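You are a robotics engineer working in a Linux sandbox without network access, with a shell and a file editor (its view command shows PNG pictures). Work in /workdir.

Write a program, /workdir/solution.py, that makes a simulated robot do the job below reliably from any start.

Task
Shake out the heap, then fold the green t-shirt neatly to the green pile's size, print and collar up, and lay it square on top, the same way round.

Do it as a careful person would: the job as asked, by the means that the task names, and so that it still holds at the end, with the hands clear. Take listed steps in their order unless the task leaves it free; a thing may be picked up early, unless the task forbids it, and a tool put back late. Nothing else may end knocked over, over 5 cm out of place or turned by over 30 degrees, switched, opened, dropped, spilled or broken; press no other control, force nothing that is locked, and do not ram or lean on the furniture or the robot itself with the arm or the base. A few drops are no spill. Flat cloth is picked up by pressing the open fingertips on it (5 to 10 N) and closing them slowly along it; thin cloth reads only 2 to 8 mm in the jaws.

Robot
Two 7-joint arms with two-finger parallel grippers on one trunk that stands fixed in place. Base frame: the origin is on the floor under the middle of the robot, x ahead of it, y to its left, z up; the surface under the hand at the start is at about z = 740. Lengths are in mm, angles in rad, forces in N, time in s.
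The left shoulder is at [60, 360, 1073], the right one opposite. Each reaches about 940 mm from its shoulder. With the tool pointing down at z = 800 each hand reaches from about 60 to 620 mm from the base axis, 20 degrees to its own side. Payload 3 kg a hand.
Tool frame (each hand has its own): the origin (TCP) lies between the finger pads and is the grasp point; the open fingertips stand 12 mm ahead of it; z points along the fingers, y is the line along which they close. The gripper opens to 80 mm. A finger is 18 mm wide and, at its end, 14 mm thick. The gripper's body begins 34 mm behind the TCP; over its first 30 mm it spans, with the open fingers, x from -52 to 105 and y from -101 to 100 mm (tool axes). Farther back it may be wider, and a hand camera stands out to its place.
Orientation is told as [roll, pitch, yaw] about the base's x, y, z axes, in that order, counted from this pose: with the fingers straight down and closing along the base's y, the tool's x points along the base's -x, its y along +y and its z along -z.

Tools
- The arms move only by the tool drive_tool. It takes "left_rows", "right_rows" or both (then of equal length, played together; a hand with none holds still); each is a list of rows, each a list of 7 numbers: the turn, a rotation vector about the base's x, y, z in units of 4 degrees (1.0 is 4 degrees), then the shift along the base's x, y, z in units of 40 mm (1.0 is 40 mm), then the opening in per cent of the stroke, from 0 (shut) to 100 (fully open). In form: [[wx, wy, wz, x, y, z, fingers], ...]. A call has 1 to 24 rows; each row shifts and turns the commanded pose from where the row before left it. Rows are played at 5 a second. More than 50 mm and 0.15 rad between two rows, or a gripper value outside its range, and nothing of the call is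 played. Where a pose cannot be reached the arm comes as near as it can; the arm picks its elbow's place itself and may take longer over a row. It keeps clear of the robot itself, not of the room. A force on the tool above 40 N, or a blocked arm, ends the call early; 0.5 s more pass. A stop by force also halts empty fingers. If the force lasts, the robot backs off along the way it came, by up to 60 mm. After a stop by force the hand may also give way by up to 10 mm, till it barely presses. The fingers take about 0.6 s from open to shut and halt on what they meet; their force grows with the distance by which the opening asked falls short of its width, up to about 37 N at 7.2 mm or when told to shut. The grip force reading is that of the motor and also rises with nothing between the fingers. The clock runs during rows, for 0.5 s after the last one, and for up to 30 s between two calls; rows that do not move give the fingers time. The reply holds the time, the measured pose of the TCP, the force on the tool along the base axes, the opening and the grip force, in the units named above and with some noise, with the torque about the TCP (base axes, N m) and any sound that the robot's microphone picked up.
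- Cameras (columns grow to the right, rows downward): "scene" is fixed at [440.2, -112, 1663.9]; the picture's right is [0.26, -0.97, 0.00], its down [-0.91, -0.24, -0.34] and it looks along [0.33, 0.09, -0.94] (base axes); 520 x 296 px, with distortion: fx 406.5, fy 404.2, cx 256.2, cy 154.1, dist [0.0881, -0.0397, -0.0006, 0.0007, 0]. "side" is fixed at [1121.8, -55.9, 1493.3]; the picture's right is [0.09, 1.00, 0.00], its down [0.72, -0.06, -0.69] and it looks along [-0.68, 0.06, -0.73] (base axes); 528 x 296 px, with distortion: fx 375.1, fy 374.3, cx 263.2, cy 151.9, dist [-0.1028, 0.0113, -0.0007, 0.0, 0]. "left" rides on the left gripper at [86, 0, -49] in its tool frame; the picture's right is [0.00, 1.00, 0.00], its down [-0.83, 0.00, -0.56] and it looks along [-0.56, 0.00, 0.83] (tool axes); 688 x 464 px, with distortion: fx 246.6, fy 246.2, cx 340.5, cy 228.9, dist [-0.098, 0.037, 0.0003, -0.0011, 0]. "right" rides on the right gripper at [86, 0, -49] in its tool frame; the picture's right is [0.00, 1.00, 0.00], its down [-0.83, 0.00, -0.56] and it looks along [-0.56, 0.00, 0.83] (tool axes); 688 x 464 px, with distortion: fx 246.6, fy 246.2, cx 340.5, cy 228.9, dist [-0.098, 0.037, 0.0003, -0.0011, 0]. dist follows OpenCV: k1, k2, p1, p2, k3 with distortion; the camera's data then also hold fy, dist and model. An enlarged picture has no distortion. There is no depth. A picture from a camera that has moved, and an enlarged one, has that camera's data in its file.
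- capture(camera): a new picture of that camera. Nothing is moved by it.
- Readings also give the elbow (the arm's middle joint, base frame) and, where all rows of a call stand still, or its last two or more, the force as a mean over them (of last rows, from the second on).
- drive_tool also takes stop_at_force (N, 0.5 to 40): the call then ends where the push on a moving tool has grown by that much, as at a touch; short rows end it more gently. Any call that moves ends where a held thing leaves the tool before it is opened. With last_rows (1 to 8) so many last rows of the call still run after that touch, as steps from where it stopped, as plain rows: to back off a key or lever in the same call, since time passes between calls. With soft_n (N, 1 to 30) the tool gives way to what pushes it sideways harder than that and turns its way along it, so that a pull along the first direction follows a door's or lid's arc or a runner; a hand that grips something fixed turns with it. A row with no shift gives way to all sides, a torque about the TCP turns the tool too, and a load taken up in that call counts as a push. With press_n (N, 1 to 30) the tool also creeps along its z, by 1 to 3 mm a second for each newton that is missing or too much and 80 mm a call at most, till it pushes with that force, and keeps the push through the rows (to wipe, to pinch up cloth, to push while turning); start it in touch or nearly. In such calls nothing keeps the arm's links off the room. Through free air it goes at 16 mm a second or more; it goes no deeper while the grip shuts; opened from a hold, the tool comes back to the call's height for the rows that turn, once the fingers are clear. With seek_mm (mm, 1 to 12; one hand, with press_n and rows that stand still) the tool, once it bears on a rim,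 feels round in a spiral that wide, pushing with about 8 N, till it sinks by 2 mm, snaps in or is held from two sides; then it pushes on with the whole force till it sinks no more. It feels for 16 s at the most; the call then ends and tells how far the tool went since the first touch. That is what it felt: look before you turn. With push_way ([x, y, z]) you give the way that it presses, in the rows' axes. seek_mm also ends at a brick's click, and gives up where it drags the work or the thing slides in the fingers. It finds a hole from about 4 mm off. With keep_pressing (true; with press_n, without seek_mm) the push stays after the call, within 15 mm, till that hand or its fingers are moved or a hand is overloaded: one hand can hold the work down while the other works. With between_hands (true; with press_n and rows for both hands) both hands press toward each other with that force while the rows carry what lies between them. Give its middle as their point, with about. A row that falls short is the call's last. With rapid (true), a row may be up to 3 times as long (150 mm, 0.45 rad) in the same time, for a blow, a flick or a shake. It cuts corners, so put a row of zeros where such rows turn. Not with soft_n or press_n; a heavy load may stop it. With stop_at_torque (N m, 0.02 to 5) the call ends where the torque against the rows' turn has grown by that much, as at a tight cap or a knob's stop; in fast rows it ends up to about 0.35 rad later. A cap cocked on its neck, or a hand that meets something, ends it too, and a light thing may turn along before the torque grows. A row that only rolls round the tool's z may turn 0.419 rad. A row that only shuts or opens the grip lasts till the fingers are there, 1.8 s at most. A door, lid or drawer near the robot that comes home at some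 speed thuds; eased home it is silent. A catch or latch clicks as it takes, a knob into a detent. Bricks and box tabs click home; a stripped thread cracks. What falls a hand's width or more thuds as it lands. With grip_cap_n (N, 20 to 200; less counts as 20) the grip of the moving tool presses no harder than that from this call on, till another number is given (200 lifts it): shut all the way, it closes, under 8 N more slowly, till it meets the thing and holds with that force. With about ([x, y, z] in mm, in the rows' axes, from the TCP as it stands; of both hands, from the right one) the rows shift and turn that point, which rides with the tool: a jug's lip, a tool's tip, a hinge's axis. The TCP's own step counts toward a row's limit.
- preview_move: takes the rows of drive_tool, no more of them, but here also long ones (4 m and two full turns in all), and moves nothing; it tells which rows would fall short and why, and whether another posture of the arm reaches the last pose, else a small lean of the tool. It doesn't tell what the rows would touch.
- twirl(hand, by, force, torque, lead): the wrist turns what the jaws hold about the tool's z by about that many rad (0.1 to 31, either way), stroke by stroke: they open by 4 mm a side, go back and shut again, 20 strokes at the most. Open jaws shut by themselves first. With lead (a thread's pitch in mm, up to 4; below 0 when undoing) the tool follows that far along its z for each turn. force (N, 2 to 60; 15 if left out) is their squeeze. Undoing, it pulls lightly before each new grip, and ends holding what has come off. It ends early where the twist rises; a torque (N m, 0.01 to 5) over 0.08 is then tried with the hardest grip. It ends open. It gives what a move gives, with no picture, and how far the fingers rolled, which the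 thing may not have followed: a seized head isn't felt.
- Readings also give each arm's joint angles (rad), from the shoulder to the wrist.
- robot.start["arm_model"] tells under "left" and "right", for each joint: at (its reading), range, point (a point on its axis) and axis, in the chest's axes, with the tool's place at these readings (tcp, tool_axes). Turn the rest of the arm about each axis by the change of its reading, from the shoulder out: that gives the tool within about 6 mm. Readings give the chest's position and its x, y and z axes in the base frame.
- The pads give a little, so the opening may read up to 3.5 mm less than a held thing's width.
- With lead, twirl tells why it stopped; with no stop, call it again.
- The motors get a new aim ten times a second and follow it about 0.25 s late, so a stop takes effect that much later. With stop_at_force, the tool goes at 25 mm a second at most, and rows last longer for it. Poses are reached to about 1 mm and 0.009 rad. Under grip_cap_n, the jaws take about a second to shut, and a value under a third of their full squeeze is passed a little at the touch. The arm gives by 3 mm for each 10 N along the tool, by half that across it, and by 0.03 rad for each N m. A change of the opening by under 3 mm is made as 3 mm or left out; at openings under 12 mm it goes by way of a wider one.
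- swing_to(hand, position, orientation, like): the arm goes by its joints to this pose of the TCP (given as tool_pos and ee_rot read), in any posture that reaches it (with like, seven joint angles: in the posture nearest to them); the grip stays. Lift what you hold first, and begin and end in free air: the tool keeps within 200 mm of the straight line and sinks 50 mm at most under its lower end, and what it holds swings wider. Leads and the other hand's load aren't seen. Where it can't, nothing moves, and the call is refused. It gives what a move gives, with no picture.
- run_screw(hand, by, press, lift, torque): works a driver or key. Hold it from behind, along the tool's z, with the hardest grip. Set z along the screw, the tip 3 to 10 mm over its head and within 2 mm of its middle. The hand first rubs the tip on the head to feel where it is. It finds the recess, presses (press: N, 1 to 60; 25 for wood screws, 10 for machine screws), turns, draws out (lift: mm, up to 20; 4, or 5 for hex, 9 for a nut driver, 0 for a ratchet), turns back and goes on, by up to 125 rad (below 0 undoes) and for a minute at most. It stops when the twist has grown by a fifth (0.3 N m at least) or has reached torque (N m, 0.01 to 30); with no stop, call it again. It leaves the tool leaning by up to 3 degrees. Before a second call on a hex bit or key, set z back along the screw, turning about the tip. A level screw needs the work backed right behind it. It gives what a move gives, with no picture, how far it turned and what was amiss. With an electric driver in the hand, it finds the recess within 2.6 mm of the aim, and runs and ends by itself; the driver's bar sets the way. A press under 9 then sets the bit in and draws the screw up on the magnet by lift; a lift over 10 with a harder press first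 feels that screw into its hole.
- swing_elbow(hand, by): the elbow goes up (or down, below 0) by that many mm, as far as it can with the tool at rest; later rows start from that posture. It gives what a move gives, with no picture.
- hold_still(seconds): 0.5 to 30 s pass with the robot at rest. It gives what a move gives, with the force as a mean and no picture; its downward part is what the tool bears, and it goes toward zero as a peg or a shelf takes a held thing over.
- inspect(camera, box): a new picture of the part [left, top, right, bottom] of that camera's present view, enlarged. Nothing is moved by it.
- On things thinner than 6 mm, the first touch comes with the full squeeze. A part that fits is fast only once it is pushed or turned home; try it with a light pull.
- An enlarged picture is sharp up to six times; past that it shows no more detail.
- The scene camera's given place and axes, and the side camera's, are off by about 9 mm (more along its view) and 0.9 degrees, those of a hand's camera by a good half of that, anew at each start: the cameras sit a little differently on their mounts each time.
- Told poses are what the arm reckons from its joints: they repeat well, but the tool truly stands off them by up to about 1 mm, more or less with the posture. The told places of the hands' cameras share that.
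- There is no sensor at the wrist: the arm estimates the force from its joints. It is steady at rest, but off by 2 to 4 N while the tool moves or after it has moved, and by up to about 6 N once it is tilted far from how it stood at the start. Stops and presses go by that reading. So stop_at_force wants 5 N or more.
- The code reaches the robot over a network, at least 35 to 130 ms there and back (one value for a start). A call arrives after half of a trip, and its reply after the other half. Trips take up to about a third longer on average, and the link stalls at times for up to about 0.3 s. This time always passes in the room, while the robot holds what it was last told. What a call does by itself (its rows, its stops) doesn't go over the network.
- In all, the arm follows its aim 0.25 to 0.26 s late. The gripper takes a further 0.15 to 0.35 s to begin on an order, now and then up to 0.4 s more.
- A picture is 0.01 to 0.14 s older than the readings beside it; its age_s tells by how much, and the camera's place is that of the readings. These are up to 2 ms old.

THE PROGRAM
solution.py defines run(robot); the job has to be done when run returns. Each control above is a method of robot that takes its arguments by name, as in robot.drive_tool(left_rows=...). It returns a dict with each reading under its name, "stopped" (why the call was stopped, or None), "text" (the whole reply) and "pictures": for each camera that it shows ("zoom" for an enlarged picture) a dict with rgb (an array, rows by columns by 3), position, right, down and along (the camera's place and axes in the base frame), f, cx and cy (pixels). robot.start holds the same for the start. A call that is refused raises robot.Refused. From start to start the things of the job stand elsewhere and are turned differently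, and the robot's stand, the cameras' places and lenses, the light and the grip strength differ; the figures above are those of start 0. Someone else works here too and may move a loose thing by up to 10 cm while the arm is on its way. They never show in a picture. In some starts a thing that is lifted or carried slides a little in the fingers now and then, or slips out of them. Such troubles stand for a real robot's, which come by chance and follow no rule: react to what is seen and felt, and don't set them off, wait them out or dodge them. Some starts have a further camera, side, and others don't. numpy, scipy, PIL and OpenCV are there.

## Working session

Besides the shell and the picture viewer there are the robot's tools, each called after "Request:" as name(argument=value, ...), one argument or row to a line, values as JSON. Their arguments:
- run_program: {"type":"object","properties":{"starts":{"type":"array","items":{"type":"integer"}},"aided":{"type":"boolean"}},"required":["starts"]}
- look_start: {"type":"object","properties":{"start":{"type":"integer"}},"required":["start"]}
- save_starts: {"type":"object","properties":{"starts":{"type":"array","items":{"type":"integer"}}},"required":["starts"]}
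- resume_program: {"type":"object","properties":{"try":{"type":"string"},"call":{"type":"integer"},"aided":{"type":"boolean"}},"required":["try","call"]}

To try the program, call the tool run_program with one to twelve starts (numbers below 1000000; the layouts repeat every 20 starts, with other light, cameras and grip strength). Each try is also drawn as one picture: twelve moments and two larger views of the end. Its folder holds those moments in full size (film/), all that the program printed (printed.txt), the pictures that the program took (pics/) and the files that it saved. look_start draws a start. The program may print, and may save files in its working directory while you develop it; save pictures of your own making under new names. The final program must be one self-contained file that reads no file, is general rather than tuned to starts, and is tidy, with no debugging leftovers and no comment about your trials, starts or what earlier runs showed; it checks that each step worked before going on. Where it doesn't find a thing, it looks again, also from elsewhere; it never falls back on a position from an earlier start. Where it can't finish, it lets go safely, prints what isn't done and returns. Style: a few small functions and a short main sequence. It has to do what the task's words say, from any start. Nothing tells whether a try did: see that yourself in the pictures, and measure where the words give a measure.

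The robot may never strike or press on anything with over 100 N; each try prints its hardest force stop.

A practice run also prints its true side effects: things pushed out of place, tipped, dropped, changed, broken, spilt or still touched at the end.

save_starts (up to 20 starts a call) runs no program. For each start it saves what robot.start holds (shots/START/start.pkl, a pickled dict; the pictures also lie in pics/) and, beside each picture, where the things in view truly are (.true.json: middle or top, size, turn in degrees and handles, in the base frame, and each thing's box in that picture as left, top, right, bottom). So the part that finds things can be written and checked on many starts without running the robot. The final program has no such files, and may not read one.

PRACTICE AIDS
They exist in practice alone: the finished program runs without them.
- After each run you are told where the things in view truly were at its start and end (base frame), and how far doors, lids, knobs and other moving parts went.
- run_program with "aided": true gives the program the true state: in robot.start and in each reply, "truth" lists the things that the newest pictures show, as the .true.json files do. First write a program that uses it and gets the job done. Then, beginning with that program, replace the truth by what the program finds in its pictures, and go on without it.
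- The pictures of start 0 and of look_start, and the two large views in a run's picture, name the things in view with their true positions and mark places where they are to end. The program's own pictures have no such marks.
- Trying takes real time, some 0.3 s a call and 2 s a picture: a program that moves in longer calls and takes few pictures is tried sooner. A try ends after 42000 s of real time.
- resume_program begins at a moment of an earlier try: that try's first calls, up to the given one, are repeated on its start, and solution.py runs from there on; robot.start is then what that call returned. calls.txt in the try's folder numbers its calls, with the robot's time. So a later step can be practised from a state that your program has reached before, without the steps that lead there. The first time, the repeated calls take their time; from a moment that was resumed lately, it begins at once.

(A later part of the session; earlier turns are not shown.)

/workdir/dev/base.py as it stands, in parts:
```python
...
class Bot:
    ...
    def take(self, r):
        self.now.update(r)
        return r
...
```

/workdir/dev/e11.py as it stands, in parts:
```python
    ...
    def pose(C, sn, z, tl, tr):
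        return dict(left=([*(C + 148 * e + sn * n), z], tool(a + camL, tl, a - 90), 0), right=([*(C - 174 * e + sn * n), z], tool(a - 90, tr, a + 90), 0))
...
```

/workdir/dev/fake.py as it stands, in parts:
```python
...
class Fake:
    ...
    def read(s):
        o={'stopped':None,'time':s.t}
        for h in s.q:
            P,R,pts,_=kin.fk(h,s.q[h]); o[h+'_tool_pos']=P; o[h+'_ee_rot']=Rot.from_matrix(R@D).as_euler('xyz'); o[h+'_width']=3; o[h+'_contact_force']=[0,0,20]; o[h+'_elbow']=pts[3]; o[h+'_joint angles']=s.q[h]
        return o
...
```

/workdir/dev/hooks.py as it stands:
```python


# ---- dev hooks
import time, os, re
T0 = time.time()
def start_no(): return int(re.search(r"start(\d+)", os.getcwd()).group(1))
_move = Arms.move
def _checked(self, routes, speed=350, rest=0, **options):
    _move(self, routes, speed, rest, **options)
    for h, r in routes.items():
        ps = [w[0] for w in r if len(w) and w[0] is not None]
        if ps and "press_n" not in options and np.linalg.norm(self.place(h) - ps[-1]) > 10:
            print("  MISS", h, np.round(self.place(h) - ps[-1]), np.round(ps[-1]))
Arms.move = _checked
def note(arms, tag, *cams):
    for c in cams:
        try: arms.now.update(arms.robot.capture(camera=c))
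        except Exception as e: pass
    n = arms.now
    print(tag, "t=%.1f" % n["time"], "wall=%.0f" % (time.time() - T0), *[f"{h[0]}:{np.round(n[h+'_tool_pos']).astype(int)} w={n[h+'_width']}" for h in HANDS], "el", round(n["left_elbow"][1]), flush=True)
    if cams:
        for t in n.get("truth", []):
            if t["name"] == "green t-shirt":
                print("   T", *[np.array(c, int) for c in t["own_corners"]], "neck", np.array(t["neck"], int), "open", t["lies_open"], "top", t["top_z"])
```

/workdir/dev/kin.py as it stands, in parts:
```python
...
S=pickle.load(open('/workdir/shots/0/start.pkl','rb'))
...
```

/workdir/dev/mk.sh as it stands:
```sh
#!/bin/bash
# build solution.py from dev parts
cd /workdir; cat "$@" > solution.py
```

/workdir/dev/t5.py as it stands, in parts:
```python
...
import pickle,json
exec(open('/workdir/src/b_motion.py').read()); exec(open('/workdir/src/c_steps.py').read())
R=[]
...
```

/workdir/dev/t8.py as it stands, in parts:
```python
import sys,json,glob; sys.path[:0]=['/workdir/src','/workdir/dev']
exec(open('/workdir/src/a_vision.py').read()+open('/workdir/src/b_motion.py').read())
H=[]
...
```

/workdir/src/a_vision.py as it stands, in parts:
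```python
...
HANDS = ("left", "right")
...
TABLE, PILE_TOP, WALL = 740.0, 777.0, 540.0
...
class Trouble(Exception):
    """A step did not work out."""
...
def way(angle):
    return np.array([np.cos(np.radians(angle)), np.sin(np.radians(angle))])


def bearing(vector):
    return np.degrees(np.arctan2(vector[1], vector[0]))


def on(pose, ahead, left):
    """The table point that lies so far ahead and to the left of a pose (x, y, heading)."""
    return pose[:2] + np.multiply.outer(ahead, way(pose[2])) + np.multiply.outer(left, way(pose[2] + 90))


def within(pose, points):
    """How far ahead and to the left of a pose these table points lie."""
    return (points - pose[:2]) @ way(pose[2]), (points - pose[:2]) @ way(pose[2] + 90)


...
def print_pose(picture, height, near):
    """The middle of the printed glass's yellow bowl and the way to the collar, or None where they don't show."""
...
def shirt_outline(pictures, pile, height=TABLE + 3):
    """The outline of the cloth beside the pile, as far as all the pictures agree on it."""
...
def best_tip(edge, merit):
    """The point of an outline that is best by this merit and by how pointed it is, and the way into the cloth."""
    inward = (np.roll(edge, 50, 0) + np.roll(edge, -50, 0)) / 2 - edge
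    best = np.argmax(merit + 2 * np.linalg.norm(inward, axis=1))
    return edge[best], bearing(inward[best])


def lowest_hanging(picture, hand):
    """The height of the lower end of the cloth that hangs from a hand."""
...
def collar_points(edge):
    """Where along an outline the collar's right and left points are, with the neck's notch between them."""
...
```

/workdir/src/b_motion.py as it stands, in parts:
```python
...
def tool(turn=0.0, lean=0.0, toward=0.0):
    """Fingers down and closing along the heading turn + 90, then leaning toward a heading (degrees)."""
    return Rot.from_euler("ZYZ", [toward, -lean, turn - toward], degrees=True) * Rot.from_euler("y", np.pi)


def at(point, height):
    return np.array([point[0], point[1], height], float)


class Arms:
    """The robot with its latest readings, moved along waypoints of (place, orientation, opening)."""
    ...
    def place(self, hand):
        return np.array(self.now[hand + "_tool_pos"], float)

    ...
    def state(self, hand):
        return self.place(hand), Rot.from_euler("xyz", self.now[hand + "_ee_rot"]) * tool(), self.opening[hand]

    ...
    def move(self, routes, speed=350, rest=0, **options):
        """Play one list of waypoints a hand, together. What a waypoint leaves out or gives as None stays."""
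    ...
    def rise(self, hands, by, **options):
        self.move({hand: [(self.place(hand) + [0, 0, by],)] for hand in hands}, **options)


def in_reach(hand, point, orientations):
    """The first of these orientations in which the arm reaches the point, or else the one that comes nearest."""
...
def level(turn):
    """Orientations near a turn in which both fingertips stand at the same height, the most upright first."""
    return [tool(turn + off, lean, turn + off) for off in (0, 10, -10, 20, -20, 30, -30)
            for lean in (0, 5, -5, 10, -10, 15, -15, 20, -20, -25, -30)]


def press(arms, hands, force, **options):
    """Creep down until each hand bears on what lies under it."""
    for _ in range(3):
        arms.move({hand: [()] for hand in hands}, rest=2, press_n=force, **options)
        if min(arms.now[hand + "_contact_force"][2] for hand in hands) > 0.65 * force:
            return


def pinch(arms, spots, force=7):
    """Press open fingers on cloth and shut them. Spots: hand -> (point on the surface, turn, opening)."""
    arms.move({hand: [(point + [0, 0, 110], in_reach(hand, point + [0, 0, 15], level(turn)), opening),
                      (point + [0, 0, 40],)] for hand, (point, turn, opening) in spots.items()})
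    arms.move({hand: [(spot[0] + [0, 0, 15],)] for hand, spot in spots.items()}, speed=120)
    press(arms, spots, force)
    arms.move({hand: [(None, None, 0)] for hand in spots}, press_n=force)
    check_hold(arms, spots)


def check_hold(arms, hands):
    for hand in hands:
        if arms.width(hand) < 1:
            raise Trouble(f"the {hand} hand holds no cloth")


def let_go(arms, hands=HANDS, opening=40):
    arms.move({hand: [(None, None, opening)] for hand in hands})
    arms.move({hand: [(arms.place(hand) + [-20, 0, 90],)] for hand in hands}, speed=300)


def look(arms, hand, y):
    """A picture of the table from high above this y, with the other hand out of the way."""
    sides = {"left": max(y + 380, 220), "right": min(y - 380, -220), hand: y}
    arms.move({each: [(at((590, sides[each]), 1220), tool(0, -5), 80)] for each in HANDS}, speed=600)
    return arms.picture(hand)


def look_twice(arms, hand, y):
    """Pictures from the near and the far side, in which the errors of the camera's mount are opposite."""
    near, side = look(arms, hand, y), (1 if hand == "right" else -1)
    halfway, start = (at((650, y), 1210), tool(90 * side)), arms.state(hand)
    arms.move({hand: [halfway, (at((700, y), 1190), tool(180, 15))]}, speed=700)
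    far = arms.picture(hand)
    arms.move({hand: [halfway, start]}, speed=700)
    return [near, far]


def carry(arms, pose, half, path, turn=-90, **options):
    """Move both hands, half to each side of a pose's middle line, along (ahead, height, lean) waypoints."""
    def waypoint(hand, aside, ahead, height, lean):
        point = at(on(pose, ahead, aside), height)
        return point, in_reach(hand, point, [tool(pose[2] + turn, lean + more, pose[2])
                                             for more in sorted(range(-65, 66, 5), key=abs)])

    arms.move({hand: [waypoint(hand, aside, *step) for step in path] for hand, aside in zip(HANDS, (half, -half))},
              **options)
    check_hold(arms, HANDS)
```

```bash
cd /workdir; cat > src/c_steps.py <<'E'


# ---------------------------------------------------------------- the job

ASIDE = np.array([615.0, 335.0, 90.0])    # the pile's pose where it leaves room and both hands reach all over it
FLAT = np.array([0.0, -125.0, 0.0])       # the line along which the t-shirt is spread out
HALVED = np.array([558.0, -215.0, 12.0])  # the middle of its fold when it is laid down doubled
BOWL_TO_FOLD, HALF_WIDTH = 142, 136


def find_pile(arms, near, top=PILE_TOP):
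    for y in (min(near[1], 300), 170):
        glasses = [print_pose(picture, top, near[:2]) for picture in look_twice(arms, "left", y)]
        if all(glass is not None for glass in glasses):
            glass = np.mean(glasses, 0)
            return np.r_[on(glass, 38, 0), glass[2]]
    raise Trouble("the pile is not in sight")


def slide_pile(arms, start, goal, top):
    """Press on the pile with both hands and slide it from one pose to another, clear of the wall."""
    def hands(poses, height):
        return {hand: [(at(on(pose, *spot), height), tool(pose[2], lean, 43), 0) for pose in poses]
                for hand, spot, lean in (("left", (20, 55), 10), ("right", (-145, -95), 20))}

    path = np.linspace(start, goal, 13)[1:]
    path[:-1, 1] = np.minimum(path[:-1, 1], [WALL - 20 - abs(way(turn)) @ [143, 186] for turn in path[:-1, 2]])
    arms.move(hands([start], top + 110), speed=400)
    arms.move(hands([start], top + 25), speed=200)
    press(arms, HANDS, 6, push_way=[0, 0, -1])
    press(arms, HANDS, 10, push_way=[0, 0, -1])
    height = np.mean([arms.place(hand)[2] for hand in HANDS])
    arms.move(hands(path, height), speed=100, press_n=10, push_way=[0, 0, -1])


def move_pile(arms, pile, goal, top=PILE_TOP):
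    """Slide the pile until it is seen at the goal; returns its pose."""
    for _ in range(4):
        try:
            slide_pile(arms, pile, goal, top)
        except Trouble as trouble:
            print("Sliding the pile:", trouble)
        arms.rise(HANDS, 90)
        pile = find_pile(arms, goal, top)
        print("pile", np.round(pile))  # DEV
        if np.all(abs(pile - goal) < [22, 18, 8]):
            return pile
    raise Trouble("the pile does not slide to its place")


def spread(arms, pile):
    """Lift the heap by a tip, take the corner that then hangs lowest too, and draw it out over the table."""
    edge = shirt_outline(look_twice(arms, "right", -220) + [arms.picture("left")], pile, TABLE + 12)
    middle = edge.mean(0)
    tip, inward = best_tip(edge, np.linalg.norm(edge - middle, axis=1))
    note(arms, f"tip {np.round(tip)} {inward:.0f}")  # DEV
    pinch(arms, {"right": (tip + 3 * way(inward), level(inward % 180 - 90), 46)})
    arms.move({"right": [(at(middle, 1050),), (at((620, -80), 1620), tool(-20, 60, 25))],
               "left": [(), (at((620, 250), 960), tool(-80, 35, -60))]}, rest=1)
    check_hold(arms, ["right"])
    ends = [lowest_hanging(arms.picture("left"), arms.place("right"))]
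    arms.rise(["right"], 0)
    ends.append(lowest_hanging(arms.picture("left"), arms.place("right")))
    length = 1620 - np.mean(ends)
    note(arms, f"hang {length}", "side")  # DEV
    arms.move({"right": [(at((650, 40), TABLE + length), tool(-20, 55, 30)),
                         (at((650, -390), TABLE + length - 260), tool(-80, 35, 0))],
               "left": [(at((560, 280), 1050), tool(-60)), (at((560, 110), 1050), tool(-40))]}, speed=280)
    edge = shirt_outline([arms.picture("left")], pile, TABLE + 8)
    tip, inward = best_tip(edge, edge[:, 1])
    note(arms, f"tip {np.round(tip)} {inward:.0f}", "side")  # DEV
    pinch(arms, {"left": (tip + 17 * way(inward), level(inward % 180 - 180), 56)})
    arms.rise(["left"], 150)
    half = (length - 35) / 2
    line = np.array([0, 350 - half, 0])
    carry(arms, line, half, [(600, 1320, 25)], speed=300)
    note(arms, "diag", "side")  # DEV
    end = min(925, 457 + 0.6 * length)
    carry(arms, line, half, [(480, 1250, 10), (490, 1170, 10), (end - 125, 900, 20), (end, 830, 32)], speed=250)
    let_go(arms)


def take_shoulders(arms, pile):
    """Pinch both shoulders of the t-shirt that lies on its front; returns half their distance."""
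    picture = look(arms, "right", -200)
    note(arms, "spread", "side")  # DEV
    edge = shirt_outline([picture], pile)
    if print_pose(picture, TABLE, edge.mean(0)) is None:
        for first, second in collar_points(edge):
            left, right = edge.take([first - 140, second + 140], 0, mode="wrap")
            turn = bearing(right - left)
            print(np.round([left, right]).tolist(), round(turn))  # DEV
            pinch(arms, {hand: (point + 8 * way(turn + 90), level(turn), 40)
                         for hand, point in zip(HANDS, (left, right))})
            return np.linalg.norm(right - left) / 2
    raise Trouble("the shoulders do not lie open")


def shake_out(arms, half):
    """Shake the t-shirt by its shoulders and draw it onto the table, print up and collar ahead."""
    arms.rise(HANDS, 200)
    carry(arms, FLAT, half, [(520, 1450, 25)])
    carry(arms, FLAT, half, [(520, 1380, 25), (520, 1470, 25)] * 2, speed=500)
    note(arms, "shaken", "side")  # DEV
    carry(arms, FLAT, half, [(390, 1400, 10), (390, 1150, 5), (720, 900, 15), (885, 805, 28)], speed=250)
    note(arms, "flat", "side")  # DEV
    let_go(arms)


def seam_spots(picture, pile):
    """Where the flat t-shirt's side seams cross the line at half its length."""
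    glass, edge = print_pose(picture, TABLE + 3, on(FLAT, 750, 0)), shirt_outline([picture], pile)
    if glass is None:
        raise Trouble("the print does not show")
    ahead, left = within(glass, edge)
    line = left[abs(ahead + BOWL_TO_FOLD) < 20]
    print("flat", np.round(glass), np.round([line.max(), line.min(), ahead.max()]))  # DEV
    return on(glass, -BOWL_TO_FOLD, np.array([line.max() - 10, line.min() + 10]))


def fold_in_half(arms, pile):
    """Lift the flat t-shirt by both side seams at half its length and lay it down with the hem under the collar."""
    left, right = np.mean([seam_spots(picture, pile) for picture in look_twice(arms, "right", FLAT[1])], 0)
    pinch(arms, {hand: (spot, level(bearing(right - left)), 40) for hand, spot in zip(HANDS, (left, right))})
    note(arms, "seams")  # DEV
    half = np.linalg.norm(right - left) / 2 + 8
    arms.rise(HANDS, 390, speed=300)
    carry(arms, HALVED, half, [(380, 1135, 40)], speed=230, rest=2)
    note(arms, "doubled", "side")  # DEV
    carry(arms, HALVED, half, [(362, 1075, 40), (60, 772, 5), (0, 762, 0)], speed=180)
    let_go(arms, opening=30)


def end_spots(picture, pile):
    """Two points on the line of the left side's fold: over the hem near the shoulder, and at the lower edge."""
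    glass, edge = print_pose(picture, TABLE + 6, on(HALVED, 140, 0)), shirt_outline([picture], pile, TABLE + 5)
    if glass is None:
        raise Trouble("the print does not show")
    ahead, left = within(glass, edge)
    aside = left[np.argmax(np.where((left > 25) & (left < 125), ahead, 0))] + HALF_WIDTH - 70
    top, fold = ahead[abs(left - aside) < 5].max(), ahead[abs(left - HALF_WIDTH) < 5].min()
    print("halved", np.round(glass), np.round([ahead.max(), aside, top, fold]))  # DEV
    return on(glass, np.array([top - 62, fold + 14]), np.array([aside, HALF_WIDTH]))


def fold_onto(arms, pile):
    """Lift the doubled t-shirt along its left third and lay it on the pile, with both sides turned under."""
    top, fold = np.mean([end_spots(picture, pile) for picture in look_twice(arms, "right", -150)], 0)
    note(arms, "halved", "side")  # DEV
    grip = [tool(bearing(top - fold), 20, bearing(top - fold))]
    pinch(arms, {"left": (top, grip, 50), "right": (fold, grip, 44)}, 10)
    note(arms, "ends")  # DEV
    half = np.linalg.norm(top - fold) / 2
    across = np.r_[on(pile, half - 166, 0), pile[2] - 90]
    arms.move({hand: [(arms.place(hand) + [-40, 0, 300],)] for hand in HANDS}, speed=250)
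    carry(arms, across, half, [(-76, 1290, 0)], 90, 20, speed=250, rest=2)
    note(arms, "over", "side")  # DEV
    carry(arms, across, half, [(-66, 1275, 0), (143, 1066, 20)], 90, 20, speed=180)
    note(arms, "reverse", "side")  # DEV
    carry(arms, across, half, [(-110, 822, 35), (-134, 806, 40)], 90, 20, speed=180)
    note(arms, "down", "side")  # DEV
    let_go(arms, opening=24)
E
python3 - <<'E'
p='/workdir/src/b_motion.py'; s=open(p).read()
a=s.index("def pinch"); b=s.index("def check_hold")
s=s[:a]+'''def pinch(arms, spots, force=7):
    """Press open fingers on the cloth and shut them. Spots: hand -> (table point, orientations, opening)."""
    arms.move({hand: [(at(point, TABLE + 110), in_reach(hand, at(point, TABLE + 15), orientations), opening),
                      (at(point, TABLE + 45),)] for hand, (point, orientations, opening) in spots.items()})
    arms.move({hand: [(at(spot[0], TABLE + 18),)] for hand, spot in spots.items()}, speed=120)
    press(arms, spots, force)
    arms.move({hand: [(None, None, 0)] for hand in spots}, press_n=force)
    check_hold(arms, spots)


'''+s[b:]
a=s.index("def let_go"); b=s.index("def look(")
s=s[:a]+'''def let_go(arms, opening=40):
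    """Open both hands and draw them back along their fingers and up."""
    arms.move({hand: [(None, None, opening)] for hand in HANDS})
    backs = {hand: arms.place(hand) - arms.state(hand)[1].apply([0, 0, 40]) for hand in HANDS}
    arms.move({hand: [(back,), (back + [0, 0, 60],)] for hand, back in backs.items()}, speed=250)


'''+s[b:]
a=s.index("def carry")
s=s[:a]+'''def carry(arms, pose, half, path, turn=-90, cant=0, **options):
    """Move both hands, half to each side of a pose's middle line, along (ahead, height, lean) waypoints."""
    def waypoint(hand, aside, ahead, height, lean):
        point = at(on(pose, ahead, aside), height)
        return point, in_reach(hand, point, [tool(pose[2] + turn, lean + more, pose[2]) * Rot.from_euler(
            "y", -cant, degrees=True) for more in sorted(range(-65, 66, 5), key=abs)])

    arms.move({hand: [waypoint(hand, aside, *step) for step in path] for hand, aside in zip(HANDS, (half, -half))},
              **options)
    check_hold(arms, HANDS)
'''
open(p,'w').write(s)
E
cat > dev/q6.py <<'E'

def run(robot):
    arms = Arms(robot)
    try:
        home = find_pile(arms, np.array([780, 300]))
        pile = move_pile(arms, home, ASIDE)
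        spread(arms, pile)
        shake_out(arms, take_shoulders(arms, pile))
        fold_in_half(arms, pile)
        fold_onto(arms, pile)
        print(np.round(find_pile(arms, pile, 795))); note(arms, "folded", "side", "scene")
        move_pile(arms, pile, home, 795)
        note(arms, "end", "side", "scene")
    except Trouble as e:
        print("TROUBLE", e, arms.now["left_contact_force"], arms.now["right_contact_force"]); note(arms, "end", "left", "right", "side")
E
bash dev/mk.sh src/a_vision.py src/b_motion.py src/c_steps.py dev/hooks.py dev/q6.py
cat > dev/t6.py <<'E'
from fake import *
import solution as S
from solution import *
a=Arms(Fake())
S.seam_spots=lambda *k: np.array([[610,90],[610,-344.]])
S.end_spots=lambda *k: on(HALVED,np.array([270,14.]),136)
def note(arms,tag,*c):
    print(tag,*[(h[0],np.round(arms.place(h)).tolist(),np.round(arms.state(h)[1].apply([0,0,1]),2).tolist()) for h in HANDS])
S.note=note
fold_in_half(a,ASIDE); fold_onto(a,ASIDE); slide_pile(a,ASIDE,np.array([840,276,-17.]),795)
E
cd dev; python3 t6.py
```

```text
seams ('l', [610.0, 90.0, 758.0], [-0.0, 0.0, -1.0]) ('r', [610.0, -344.0, 758.0], [-0.0, 0.0, -1.0])
doubled ('l', [883.0, 84.0, 1135.0], [0.63, 0.13, -0.77]) ('r', [976.0, -356.0, 1135.0], [0.8, 0.17, -0.57])
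halved ('l', [590.0, 230.0, 1220.0], [-0.09, -0.0, -1.0]) ('r', [590.0, -150.0, 1220.0], [-0.09, -0.0, -1.0])
ends ('l', [794.0, -26.0, 758.0], [0.33, 0.07, -0.94]) ('r', [543.0, -79.0, 758.0], [0.33, 0.07, -0.94])
over ('l', [539.0, 425.0, 1290.0], [0.0, 0.34, -0.94]) ('r', [539.0, 169.0, 1290.0], [0.0, 0.34, -0.94])
reverse ('l', [758.0, 425.0, 1066.0], [0.32, 0.34, -0.88]) ('r', [758.0, 169.0, 1066.0], [0.4, 0.34, -0.85])
   short left (19, 6, (np.float64(481.0), np.float64(425.0), np.float64(806.0))) [ 1.08  0.73 -0.93  2.82  0.07 -0.58  2.08]
  MISS left [ 10. -11.  11.] [481. 425. 806.]
down ('l', [491.0, 414.0, 817.0], [0.52, 0.39, -0.76]) ('r', [481.0, 169.0, 806.0], [0.6, 0.34, -0.72])
```

```bash
cd /workdir; sed -i 's/\[(-110, 822, 35), (-134, 806, 40)\]/[(-110, 822, 22), (-134, 806, 22)]/' src/c_steps.py; bash dev/mk.sh src/a_vision.py src/b_motion.py src/c_steps.py dev/hooks.py dev/q6.py; cd dev; python3 t6.py | tail -2
```

```text
reverse ('l', [758.0, 425.0, 1066.0], [0.32, 0.34, -0.88]) ('r', [758.0, 169.0, 1066.0], [0.4, 0.34, -0.85])
down ('l', [481.0, 425.0, 806.0], [0.35, 0.34, -0.87]) ('r', [481.0, 169.0, 806.0], [0.35, 0.34, -0.87])
```

Request:
run_program(
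  starts=[0,11,4,5],
  aided=true,
)

```text
start 0: the program ran to its end; ended at 71 s after 47 calls; force stops 0; side effects: staff pile was pushed out of place; staff tee is still touched; picture: runs/030_start0/film.png
truly, at the start (base frame, mm): green t-shirt middle [698.0, -232.0, 784.0], its own corners (two of the hem, then the upper outer ends) [[792.0, -225.0, 743.0], [688.0, -251.0, 742.0], [779.0, -107.0, 752.0], [767.0, -292.0, 741.0]], the middle of its top edge [589.0, -201.0, 744.0], 12% lying open; folded green t-shirt middle [836.0, 265.0, 769.0], turned -83.0 degrees; folded green t-shirt middle [841.0, 264.0, 749.0], turned -86.0 degrees
truly, at the end (base frame, mm): green t-shirt middle [546.0, -11.0, 1142.0], its own corners (two of the hem, then the upper outer ends) [[537.0, 304.0, 1252.0], [548.0, 72.0, 975.0], [536.0, -407.0, 1284.0], [585.0, 148.0, 870.0]], the middle of its top edge [548.0, -206.0, 982.0], 13% lying open
pile [627. 342.  88.]
tip [758. -99.] -130 t=39.0 wall=45 l:[ 590  221 1221] w=79.7 r:[ 588 -222 1221] w=79.9 el 337
hang 771.0 t=50.4 wall=289 l:[621 249 959] w=79.7 r:[ 620  -80 1615] w=3.8 el 319
   T [ 621 -130  843] [ 652  -33 1064] [ 631  -89 1628] [654 -18 940] neck [ 693 -138 1285] open 0.06 top 1634.0
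tip [638. -19.] -95 t=54.6 wall=370 l:[ 559  110 1050] w=79.7 r:[ 650 -390 1252] w=3.5 el 311
   T [650 -82 742] [ 703 -243  745] [ 654 -409 1256] [699 -67 751] neck [ 676 -372  906] open 0.15 top 1260.0
diag t=68.9 wall=673 l:[ 600  350 1320] w=5.4 r:[ 600 -385 1320] w=3.5 el 411
   T [ 602  305 1289] [ 604   74 1012] [ 601 -406 1321] [619 151 905] neck [ 577 -199 1027] open 0.13 top 1334.0
TROUBLE stopped in row 4 (left hand): the arm was blocked; the commanded pose is now the measured one [-1.7, 1.0, 1.2] [-1.0, 3.5, -1.1]
end t=70.2 wall=718 l:[ 538  349 1284] w=5.4 r:[ 533 -386 1283] w=3.5 el 430
   T [ 537  304 1252] [548  72 975] [ 536 -407 1284] [595 148 871] neck [ 549 -206  981] open 0.14 top 1297.0

start 11: the program ran to its end; ended at 67 s after 47 calls; force stops 0; side effects: staff pile was pushed out of place; staff tee is still touched; picture: runs/030_start11/film.png
truly, at the start (base frame, mm): green t-shirt middle [682.0, -187.0, 784.0], its own corners (two of the hem, then the upper outer ends) [[588.0, -195.0, 743.0], [692.0, -169.0, 742.0], [601.0, -313.0, 752.0], [613.0, -128.0, 741.0]], the middle of its top edge [791.0, -219.0, 744.0], 12% lying open; folded green t-shirt middle [781.0, 270.0, 769.0], turned -109.0 degrees; folded green t-shirt middle [780.0, 271.0, 749.0], turned -112.0 degrees
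truly, at the end (base frame, mm): green t-shirt middle [616.0, -59.0, 1107.0], its own corners (two of the hem, then the upper outer ends) [[609.0, 294.0, 1238.0], [603.0, 26.0, 939.0], [607.0, -358.0, 1306.0], [636.0, 63.0, 820.0]], the middle of its top edge [586.0, -264.0, 980.0], 14% lying open
pile [621. 336.  90.]
tip [ 616. -326.] 50 t=39.9 wall=49 l:[ 590  220 1220] w=80.0 r:[ 590 -218 1221] w=79.6 el 334
hang 761.0 t=50.7 wall=276 l:[620 250 960] w=80.0 r:[ 618  -81 1617] w=2.8 el 294
   T [595 -64 861] [ 685  -76 1075] [ 609  -72 1604] [ 665 -140  959] neck [ 572  -64 1294] open 0.07 top 1627.0
tip [616.  14.] -56 t=54.5 wall=355 l:[ 560  110 1050] w=80.0 r:[ 649 -390 1240] w=2.8 el 304
   T [635   9 742] [ 645 -238  753] [ 647 -372 1236] [ 687 -169  741] neck [ 593 -370  901] open 0.18 top 1243.0
TROUBLE stopped in row 11 (left hand): the arm was blocked; the commanded pose is now the measured one [-2.3, -1.0, -0.9] [0.2, 1.0, -1.5]
end t=67.0 wall=616 l:[ 604  290 1251] w=7.0 r:[ 607 -376 1309] w=2.8 el 421
   T [ 609  294 1238] [603  26 939] [ 607 -358 1306] [636  63 820] neck [ 586 -264  980] open 0.14 top 1313.0

start 4: the program ran to its end; ended at 71 s after 47 calls; force stops 0; side effects: staff pile was pushed out of place; staff tee is still touched; picture: runs/030_start4/film.png
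truly, at the start (base frame, mm): green t-shirt middle [682.0, -188.0, 784.0], its own corners (two of the hem, then the upper outer ends) [[588.0, -195.0, 743.0], [692.0, -169.0, 742.0], [601.0, -313.0, 752.0], [613.0, -128.0, 741.0]], the middle of its top edge [791.0, -219.0, 744.0], 12% lying open; folded green t-shirt middle [788.0, 292.0, 769.0], turned -103.0 degrees; folded green t-shirt middle [789.0, 286.0, 749.0], turned -105.0 degrees
truly, at the end (base frame, mm): green t-shirt middle [613.0, -84.0, 1098.0], its own corners (two of the hem, then the upper outer ends) [[615.0, 312.0, 1255.0], [605.0, 6.0, 937.0], [606.0, -374.0, 1312.0], [606.0, 28.0, 800.0]], the middle of its top edge [591.0, -299.0, 979.0], 15% lying open
pile [622. 335.  89.]
tip [ 616. -322.] 53 t=39.2 wall=49 l:[ 590  219 1220] w=80.1 r:[ 590 -218 1219] w=79.9 el 333
hang 775.0 t=50.1 wall=285 l:[620 250 960] w=80.1 r:[ 620  -81 1616] w=2.9 el 282
   T [624  -2 861] [ 703  -92 1079] [ 610  -74 1607] [708 -99 958] neck [ 577 -108 1291] open 0.07 top 1628.0
tip [684.  29.] -90 t=54.8 wall=375 l:[ 560  111 1050] w=80.1 r:[ 649 -390 1255] w=2.9 el 300
   T [691  31 742] [ 699 -312  745] [ 647 -375 1253] [ 712 -202  741] neck [ 582 -407  918] open 0.18 top 1260.0
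TROUBLE stopped in row 11 (left hand): the arm was blocked (forearm on something outside); the commanded pose is now the measured one [-1.6, -3.0, 0.0] [-1.5, 2.4, -1.1]
end t=70.9 wall=668 l:[ 611  306 1265] w=4.8 r:[ 607 -389 1312] w=2.9 el 432
   T [ 615  312 1255] [605   6 937] [ 606 -374 1312] [601  27 799] neck [ 591 -299  979] open 0.15 top 1319.0

start 5: the program ran to its end; ended at 71 s after 48 calls; force stops 0; side effects: staff pile was pushed out of place; staff tee is still touched; picture: runs/030_start5/film.png
truly, at the start (base frame, mm): green t-shirt middle [698.0, -233.0, 784.0], its own corners (two of the hem, then the upper outer ends) [[792.0, -225.0, 743.0], [688.0, -251.0, 742.0], [779.0, -108.0, 752.0], [767.0, -292.0, 741.0]], the middle of its top edge [589.0, -201.0, 744.0], 12% lying open; folded green t-shirt middle [841.0, 276.0, 769.0], turned -107.0 degrees; folded green t-shirt middle [841.0, 276.0, 749.0], turned -109.0 degrees
truly, at the end (base frame, mm): green t-shirt middle [569.0, 23.0, 1219.0], its own corners (two of the hem, then the upper outer ends) [[583.0, 330.0, 1248.0], [543.0, 165.0, 1250.0], [573.0, -397.0, 1302.0], [512.0, 190.0, 1042.0]], the middle of its top edge [619.0, -29.0, 1236.0], 17% lying open
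pile [622. 338.  89.]
tip [ 762. -104.] -128 t=41.3 wall=50 l:[ 590  222 1220] w=79.9 r:[ 590 -220 1219] w=79.9 el 336
hang 772.0 t=53.1 wall=311 l:[620 247 959] w=79.9 r:[ 619  -80 1615] w=3.3 el 319
   T [ 651 -139  840] [ 565  -62 1064] [ 627  -84 1621] [567 -53 932] neck [ 695  -36 1266] open 0.06 top 1630.0
tip [622. -51.] -67 t=57.0 wall=382 l:[ 560  110 1050] w=79.9 r:[ 650 -390 1253] w=3.3 el 310
   T [671 -85 741] [ 598 -172  768] [ 654 -401 1252] [539 -86 752] neck [ 713 -302  912] open 0.16 top 1258.0
diag t=68.4 wall=655 l:[ 600  350 1320] w=5.6 r:[ 600 -386 1321] w=3.3 el 421
   T [ 611  332 1265] [ 575  171 1262] [ 602 -397 1319] [ 575  204 1085] neck [ 650  -27 1265] open 0.18 top 1333.0
TROUBLE stopped in row 3 (left hand): the arm was blocked (forearm on something outside); the commanded pose is now the measured one [0.2, -1.7, -1.6] [0.8, 2.2, -1.7]
end t=69.6 wall=705 l:[ 575  349 1303] w=5.6 r:[ 572 -386 1302] w=3.3 el 429
   T [ 583  330 1248] [ 542  165 1252] [ 573 -397 1302] [ 510  188 1045] neck [ 621  -29 1245] open 0.18 top 1317.0
```

```bash
cd /workdir; grep -h "diag\|^flat\|shaken" runs/023_start*/printed.txt | cut -c1-120; cat > dev/q5.py <<'E'

def say(arms, tag):
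    n = arms.now
    print(f"{tag} t={n['time']:.1f}", *[f"{h[0]}{np.round(n[h+'_tool_pos']).astype(int)} el{np.round(n[h+'_elbow']).astype(int)} q{np.round(n[h+'_joint angles'],1)}" for h in HANDS[:1]])
def check_hold(*a): pass
def run(robot):
    arms = Arms(robot); k = start_no()
    def reset():
        if k == 1: arms.now.update(robot.swing_elbow(hand="left", by=100))
        if k == 2: arms.now.update(robot.swing_to(hand="left", position=arms.place("left").tolist(), orientation=list(arms.now["left_ee_rot"]), like=list(robot.start["left_joint angles"])))
        say(arms, "reset")
    try:
        say(arms, "start")
        home = find_pile(arms, np.array([780, 300])); say(arms, "found")
        if k != 3: pile = move_pile(arms, home, ASIDE); say(arms, "moved")
        look_twice(arms, "right", -220); reset()
        arms.move({"right": [(at((700, -200), 1050),), (at((620, -80), 1620), tool(-20, 60, 25))],
               "left": [(), (at((620, 250), 960), tool(-80, 35, -60))]}, rest=1); say(arms, "hang")
        arms.move({"right": [(at((650, 40), 1510), tool(-20, 55, 30)), (at((650, -390), 1250), tool(-80, 35, 0))],
               "left": [(at((560, 280), 1050), tool(-60)), (at((560, 110), 1050), tool(-40))]}, speed=280); say(arms, "drag")
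        arms.move({"left": [(at((640, 0), 900), tool(-90))]}); say(arms, "pinch")
        arms.rise(["left"], 100); reset()
        line = np.array([0, -18, 0])
        carry(arms, line, 368, [(600, 1320, 25)], speed=300); say(arms, "diag")
        carry(arms, line, 368, [(480, 1250, 10), (490, 1170, 10)], speed=300); say(arms, "back")
        carry(arms, line, 368, [(800, 920, 20), (920, 900, 32)], speed=300); say(arms, "out")
    except Trouble as e:
        print("TROUBLE", e); say(arms, "end")
E
bash dev/mk.sh src/a_vision.py src/b_motion.py src/c_steps.py dev/hooks.py dev/q5.py
```

```text
diag t=60.5 wall=652 l:[ 600  349 1321] w=3.5 r:[ 600 -393 1320] w=6.2 el 357
shaken t=85.0 wall=1030 l:[ 520   84 1470] w=2.2 r:[ 521 -313 1469] w=3.2 el 321
flat t=90.1 wall=1100 l:[884  82 807] w=2.2 r:[ 884 -314  806] w=3.2 el 239
diag t=53.8 wall=506 l:[ 600  350 1320] w=4.2 r:[ 599 -327 1320] w=4.6 el 368
shaken t=74.7 wall=842 l:[ 520   85 1470] w=2.2 r:[ 520 -314 1471] w=2.0 el 325
flat t=80.0 wall=920 l:[886  85 805] w=2.2 r:[ 885 -315  805] w=2.0 el 232
diag t=60.6 wall=572 l:[ 600  350 1320] w=6.1 r:[ 600 -333 1320] w=6.3 el 354
```

Request:
run_program(
  starts=[0,1,2,3],
)

```text
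start 0: the program ran to its end; ended at 52 s after 29 calls; force stops 0; side effects: staff pile was pushed out of place; picture: runs/031_start0/film.png
truly, at the start (base frame, mm): green t-shirt middle [698.0, -232.0, 784.0], its own corners (two of the hem, then the upper outer ends) [[792.0, -225.0, 743.0], [688.0, -251.0, 742.0], [779.0, -107.0, 752.0], [767.0, -292.0, 741.0]], the middle of its top edge [589.0, -201.0, 744.0], 12% lying open; folded green t-shirt middle [836.0, 265.0, 769.0], turned -83.0 degrees; folded green t-shirt middle [841.0, 264.0, 749.0], turned -86.0 degrees
truly, at the end (base frame, mm): green t-shirt middle [698.0, -232.0, 784.0], its own corners (two of the hem, then the upper outer ends) [[792.0, -225.0, 743.0], [688.0, -251.0, 742.0], [779.0, -107.0, 752.0], [767.0, -292.0, 741.0]], the middle of its top edge [589.0, -201.0, 744.0], 12% lying open
start t=0.0 l[ 600  252 1029] el[ 157  342 1384] q[ 0.1  0.1  0.1  2.1 -0.   1.   0.2]
found t=7.6 l[ 590  300 1220] el[ 132  352 1391] q[ 0.1 -0.   0.   1.7  0.   1.6  0.1]
pile [627. 344.  87.]
moved t=30.8 l[ 589  300 1220] el[ 131  359 1392] q[ 0.7 -0.  -0.6  1.7 -0.   1.5  0.1]
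reset t=38.2 l[ 590  222 1220] el[ 145  336 1387] q[ 0.7  0.  -0.5  1.6  0.   1.6  0.2]
hang t=42.4 l[619 247 960] el[ 178  310 1373] q[ 0.8  0.2 -0.7  2.3  1.2  0.6 -2.2]
drag t=46.0 l[ 560  110 1050] el[ 146  307 1384] q[ 1.   0.1 -0.5  2.1  0.   1.  -0.3]
pinch t=47.8 l[640   1 900] el[ 246  194 1284] q[ 0.8  0.6 -0.3  1.7  0.2  0.9 -1.2]
reset t=48.8 l[ 640    0 1000] el[ 224  212 1314] q[ 0.9  0.5 -0.4  1.6  0.2  1.1 -1.1]
diag t=51.2 l[ 600  351 1319] el[  55  427 1393] q[ 0.7 -0.4 -0.6  1.9 -0.3  1.1 -1.4]
TROUBLE stopped in row 2 (left hand): the arm was blocked; the commanded pose is now the measured one
end t=52.1 l[ 589  348 1313] el[  49  430 1392] q[ 0.7 -0.4 -0.6  1.9 -0.3  1.2 -1.3]

start 1: the program ran to its end; ended at 53 s after 32 calls; force stops 0; side effects: staff pile was pushed out of place; picture: runs/031_start1/film.png
truly, at the start (base frame, mm): green t-shirt middle [698.0, -233.0, 784.0], its own corners (two of the hem, then the upper outer ends) [[792.0, -225.0, 743.0], [688.0, -251.0, 742.0], [779.0, -108.0, 752.0], [767.0, -292.0, 741.0]], the middle of its top edge [589.0, -201.0, 744.0], 12% lying open; folded green t-shirt middle [781.0, 319.0, 769.0], turned -96.0 degrees; folded green t-shirt middle [785.0, 306.0, 749.0], turned -98.0 degrees
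truly, at the end (base frame, mm): green t-shirt middle [698.0, -233.0, 784.0], its own corners (two of the hem, then the upper outer ends) [[792.0, -225.0, 743.0], [688.0, -251.0, 742.0], [779.0, -108.0, 752.0], [767.0, -292.0, 741.0]], the middle of its top edge [589.0, -201.0, 744.0], 12% lying open
start t=0.0 l[ 647  197 1039] el[ 203  326 1365] q[ 0.2  0.2  0.1  1.9 -0.   1.1  0.3]
found t=5.8 l[ 590  300 1220] el[ 129  352 1392] q[ 0.1 -0.   0.   1.7  0.   1.5  0.1]
pile [623. 338.  89.]
moved t=29.1 l[ 590  299 1221] el[ 132  360 1392] q[ 0.8 -0.  -0.7  1.7 -0.   1.5  0.1]
reset t=36.0 l[ 590  220 1220] el[ 145  334 1387] q[ 0.9  0.  -0.6  1.6  0.   1.6  0.2]
hang t=39.4 l[619 250 960] el[ 177  302 1372] q[ 0.9  0.2 -0.8  2.3  1.2  0.7 -2.2]
drag t=43.7 l[ 561  110 1050] el[ 145  305 1384] q[ 1.1  0.1 -0.6  2.1  0.   1.  -0.3]
pinch t=45.6 l[639   0 900] el[ 241  185 1281] q[ 0.9  0.6 -0.4  1.7  0.3  0.9 -1.2]
reset t=48.5 l[ 639   -1 1000] el[ 234  228 1315] q[ 0.7  0.5 -0.2  1.6  0.1  1.1 -1.1]
diag t=50.9 l[ 600  350 1320] el[  50  403 1397] q[ 0.5 -0.3 -0.4  1.9 -0.2  1.1 -1.4]
TROUBLE stopped in row 5 (left hand): the arm was blocked; the commanded pose is now the measured one
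end t=53.2 l[ 487  349 1239] el[ -25  420 1383] q[ 0.4 -0.6 -0.3  2.2 -0.2  1.3 -1.4]

start 2: the program ran to its end; ended at 58 s after 32 calls; force stops 0; side effects: staff pile was pushed out of place; picture: runs/031_start2/film.png
truly, at the start (base frame, mm): green t-shirt middle [698.0, -233.0, 784.0], its own corners (two of the hem, then the upper outer ends) [[792.0, -225.0, 743.0], [688.0, -251.0, 742.0], [779.0, -108.0, 752.0], [767.0, -292.0, 741.0]], the middle of its top edge [589.0, -201.0, 744.0], 12% lying open; folded green t-shirt middle [768.0, 250.0, 769.0], turned -72.0 degrees; folded green t-shirt middle [772.0, 243.0, 749.0], turned -75.0 degrees
truly, at the end (base frame, mm): green t-shirt middle [698.0, -233.0, 784.0], its own corners (two of the hem, then the upper outer ends) [[792.0, -225.0, 743.0], [688.0, -251.0, 742.0], [779.0, -108.0, 752.0], [767.0, -292.0, 741.0]], the middle of its top edge [589.0, -201.0, 744.0], 12% lying open; folded green t-shirt middle [630.0, 337.0, 769.0], turned -3.0 degrees; folded green t-shirt middle [647.0, 342.0, 749.0], turned -8.0 degrees
start t=0.0 l[ 561  265 1090] el[ 101  349 1397] q[ 0.1 -0.1  0.1  2.2  0.   1.1  0.2]
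found t=6.1 l[ 590  300 1220] el[ 132  352 1392] q[ 0.1 -0.   0.   1.7  0.   1.6  0.1]
pile [630. 341.  87.]
moved t=27.6 l[ 589  299 1221] el[ 132  356 1391] q[ 0.5 -0.  -0.4  1.7 -0.   1.6  0.1]
reset t=37.2 l[ 591  221 1220] el[ 145  337 1388] q[ 0.6  0.  -0.3  1.7  0.   1.6  0.2]
hang t=40.6 l[621 250 960] el[ 181  327 1375] q[ 0.5  0.1 -0.4  2.3  1.1  0.6 -2.1]
drag t=44.9 l[ 560  109 1049] el[ 148  312 1384] q[ 0.7  0.1 -0.2  2.1  0.   1.  -0.2]
pinch t=46.8 l[640   0 900] el[ 263  220 1287] q[ 0.6  0.6 -0.1  1.7  0.1  0.9 -1.1]
reset t=50.3 l[ 640    1 1000] el[ 308  338 1284] q[-0.2  0.7  1.   1.6 -0.6  1.2 -0.7]
diag t=53.5 l[ 600  350 1320] el[  54  277 1389] q[-0.8 -0.4  0.7  1.9  0.3  1.1 -1.8]
back t=55.2 l[ 490  350 1170] el[ -11  232 1365] q[-0.7 -0.7  0.6  2.4  0.4  1.2 -1.9]
TROUBLE stopped in row 7 (left hand): the arm was blocked; the commanded pose is now the measured one
end t=57.0 l[ 682  349 1020] el[ 189  410 1369] q[-0.9  0.2  0.9  2.1 -0.3  0.6 -1.3]

start 3: the program ran to its end; ended at 32 s after 17 calls; force stops 0; side effects: none; picture: runs/031_start3/film.png
truly, at the start (base frame, mm): green t-shirt middle [698.0, -233.0, 784.0], its own corners (two of the hem, then the upper outer ends) [[792.0, -225.0, 743.0], [688.0, -251.0, 742.0], [779.0, -108.0, 752.0], [767.0, -292.0, 741.0]], the middle of its top edge [589.0, -201.0, 744.0], 12% lying open; folded green t-shirt middle [804.0, 323.0, 769.0], turned -96.0 degrees; folded green t-shirt middle [808.0, 310.0, 749.0], turned -99.0 degrees
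truly, at the end (base frame, mm): green t-shirt middle [698.0, -233.0, 784.0], its own corners (two of the hem, then the upper outer ends) [[792.0, -225.0, 743.0], [688.0, -251.0, 742.0], [779.0, -108.0, 752.0], [767.0, -292.0, 741.0]], the middle of its top edge [589.0, -201.0, 744.0], 12% lying open; folded green t-shirt middle [804.0, 323.0, 769.0], turned -96.0 degrees; folded green t-shirt middle [808.0, 310.0, 749.0], turned -99.0 degrees
start t=0.0 l[ 556  243 1049] el[ 113  345 1395] q[ 0.1 -0.1  0.1  2.2  0.   1.   0.2]
found t=6.5 l[ 589  301 1220] el[ 133  352 1391] q[ 0.1 -0.   0.   1.7  0.   1.6  0.1]
reset t=13.9 l[ 590  222 1221] el[ 145  339 1388] q[0.2 0.  0.1 1.6 0.  1.6 0.2]
hang t=18.0 l[620 248 960] el[ 182  342 1375] q[ 0.1  0.1  0.   2.3  1.   0.5 -2.1]
drag t=21.8 l[ 560  109 1050] el[ 151  317 1384] q[ 0.3  0.1  0.2  2.1 -0.   1.  -0.2]
pinch t=23.6 l[640   0 899] el[ 287  258 1285] q[ 0.3  0.6  0.2  1.7 -0.2  0.9 -0.9]
reset t=24.6 l[ 641    0 1000] el[ 260  269 1315] q[ 0.3  0.5  0.3  1.6 -0.1  1.1 -0.9]
diag t=27.0 l[ 600  351 1320] el[  46  361 1399] q[ 0.  -0.3 -0.   1.9 -0.   1.1 -1.6]
back t=28.8 l[ 490  350 1169] el[ -24  364 1389] q[ 0.  -0.5 -0.   2.4 -0.   1.1 -1.5]
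out t=32.1 l[920 350 900] el[ 371  356 1174] q[ 0.   1.   0.   1.2 -0.   0.4 -1.6]
```

```bash
cd /workdir; python3 - <<'E'
p='/workdir/src/b_motion.py'; s=open(p).read()
a=s.index("def look("); b=s.index("def look_twice")
s=s[:a]+'''def look(arms, hand, y):
    """A picture of the table from high above this y, with the other hand out of the way."""
    sides = {"left": max(y + 380, 220), "right": min(y - 380, -220), hand: y}
    high = {each: [(at((590, sides[each]), 1220), tool(0, -5), 80)] for each in HANDS}
    arms.move(high, speed=600)
    first, _, third = arms.now["left_joint angles"][:3]
    if abs(first - third) > 0.3:   # a twisted upper arm would swing the elbow into the wall later on
        arms.move({"left": [(at((850, 350), 950), tool(0, 20))]}, speed=500)
        arms.now.update(arms.robot.swing_elbow(hand="left", by=100))
        note(arms, f"untwist {first:.2f} {third:.2f} -> {np.round(arms.now['left_joint angles'][:3], 2)}")  # DEV
        arms.move(high, speed=500)
    return arms.picture(hand)


'''+s[b:]
open(p,'w').write(s)
p='/workdir/src/c_steps.py'; s=open(p).read()
s=s.replace('''tool(pose[2], lean, 43), 0) for pose in poses]
                for hand, spot, lean in (("left", (20, 55), 10), ("right", (-145, -95), 20))}''','''tool(pose[2] + turn, lean, 43), 0) for pose in poses]
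                for hand, spot, turn, lean in (("left", (20, 55), -30, 10), ("right", (-145, -95), 0, 20))}''')
open(p,'w').write(s)
s=open('dev/q5.py').read()
a=s.index("    def reset():"); b=s.index("    try:")
s=s[:a]+s[b:]
s=s.replace("; reset()","").replace("if k != 3: pile","pile")
s=s.replace('''        look_twice(arms, "right", -220)''','''        if k > 1: move_pile(arms, move_pile(arms, pile, home), ASIDE)
        if k == 1: arms.move({"left": [(at((560, 350), 850), tool(95, 10, 43))]})
        look_twice(arms, "right", -220); say(arms, "look")''').replace('''; say(arms, "hang")''','').replace('''; say(arms, "drag")''','').replace('''; say(arms, "found")''','').replace('''        say(arms, "start")\n''','').replace('''; say(arms, "pinch")''','').replace("tool(-90))]}","tool(-90 if k % 2 else -170))]}")
open('dev/q5.py','w').write(s)
E
bash dev/mk.sh src/a_vision.py src/b_motion.py src/c_steps.py dev/hooks.py dev/q5.py
```

```text
(no output)
```

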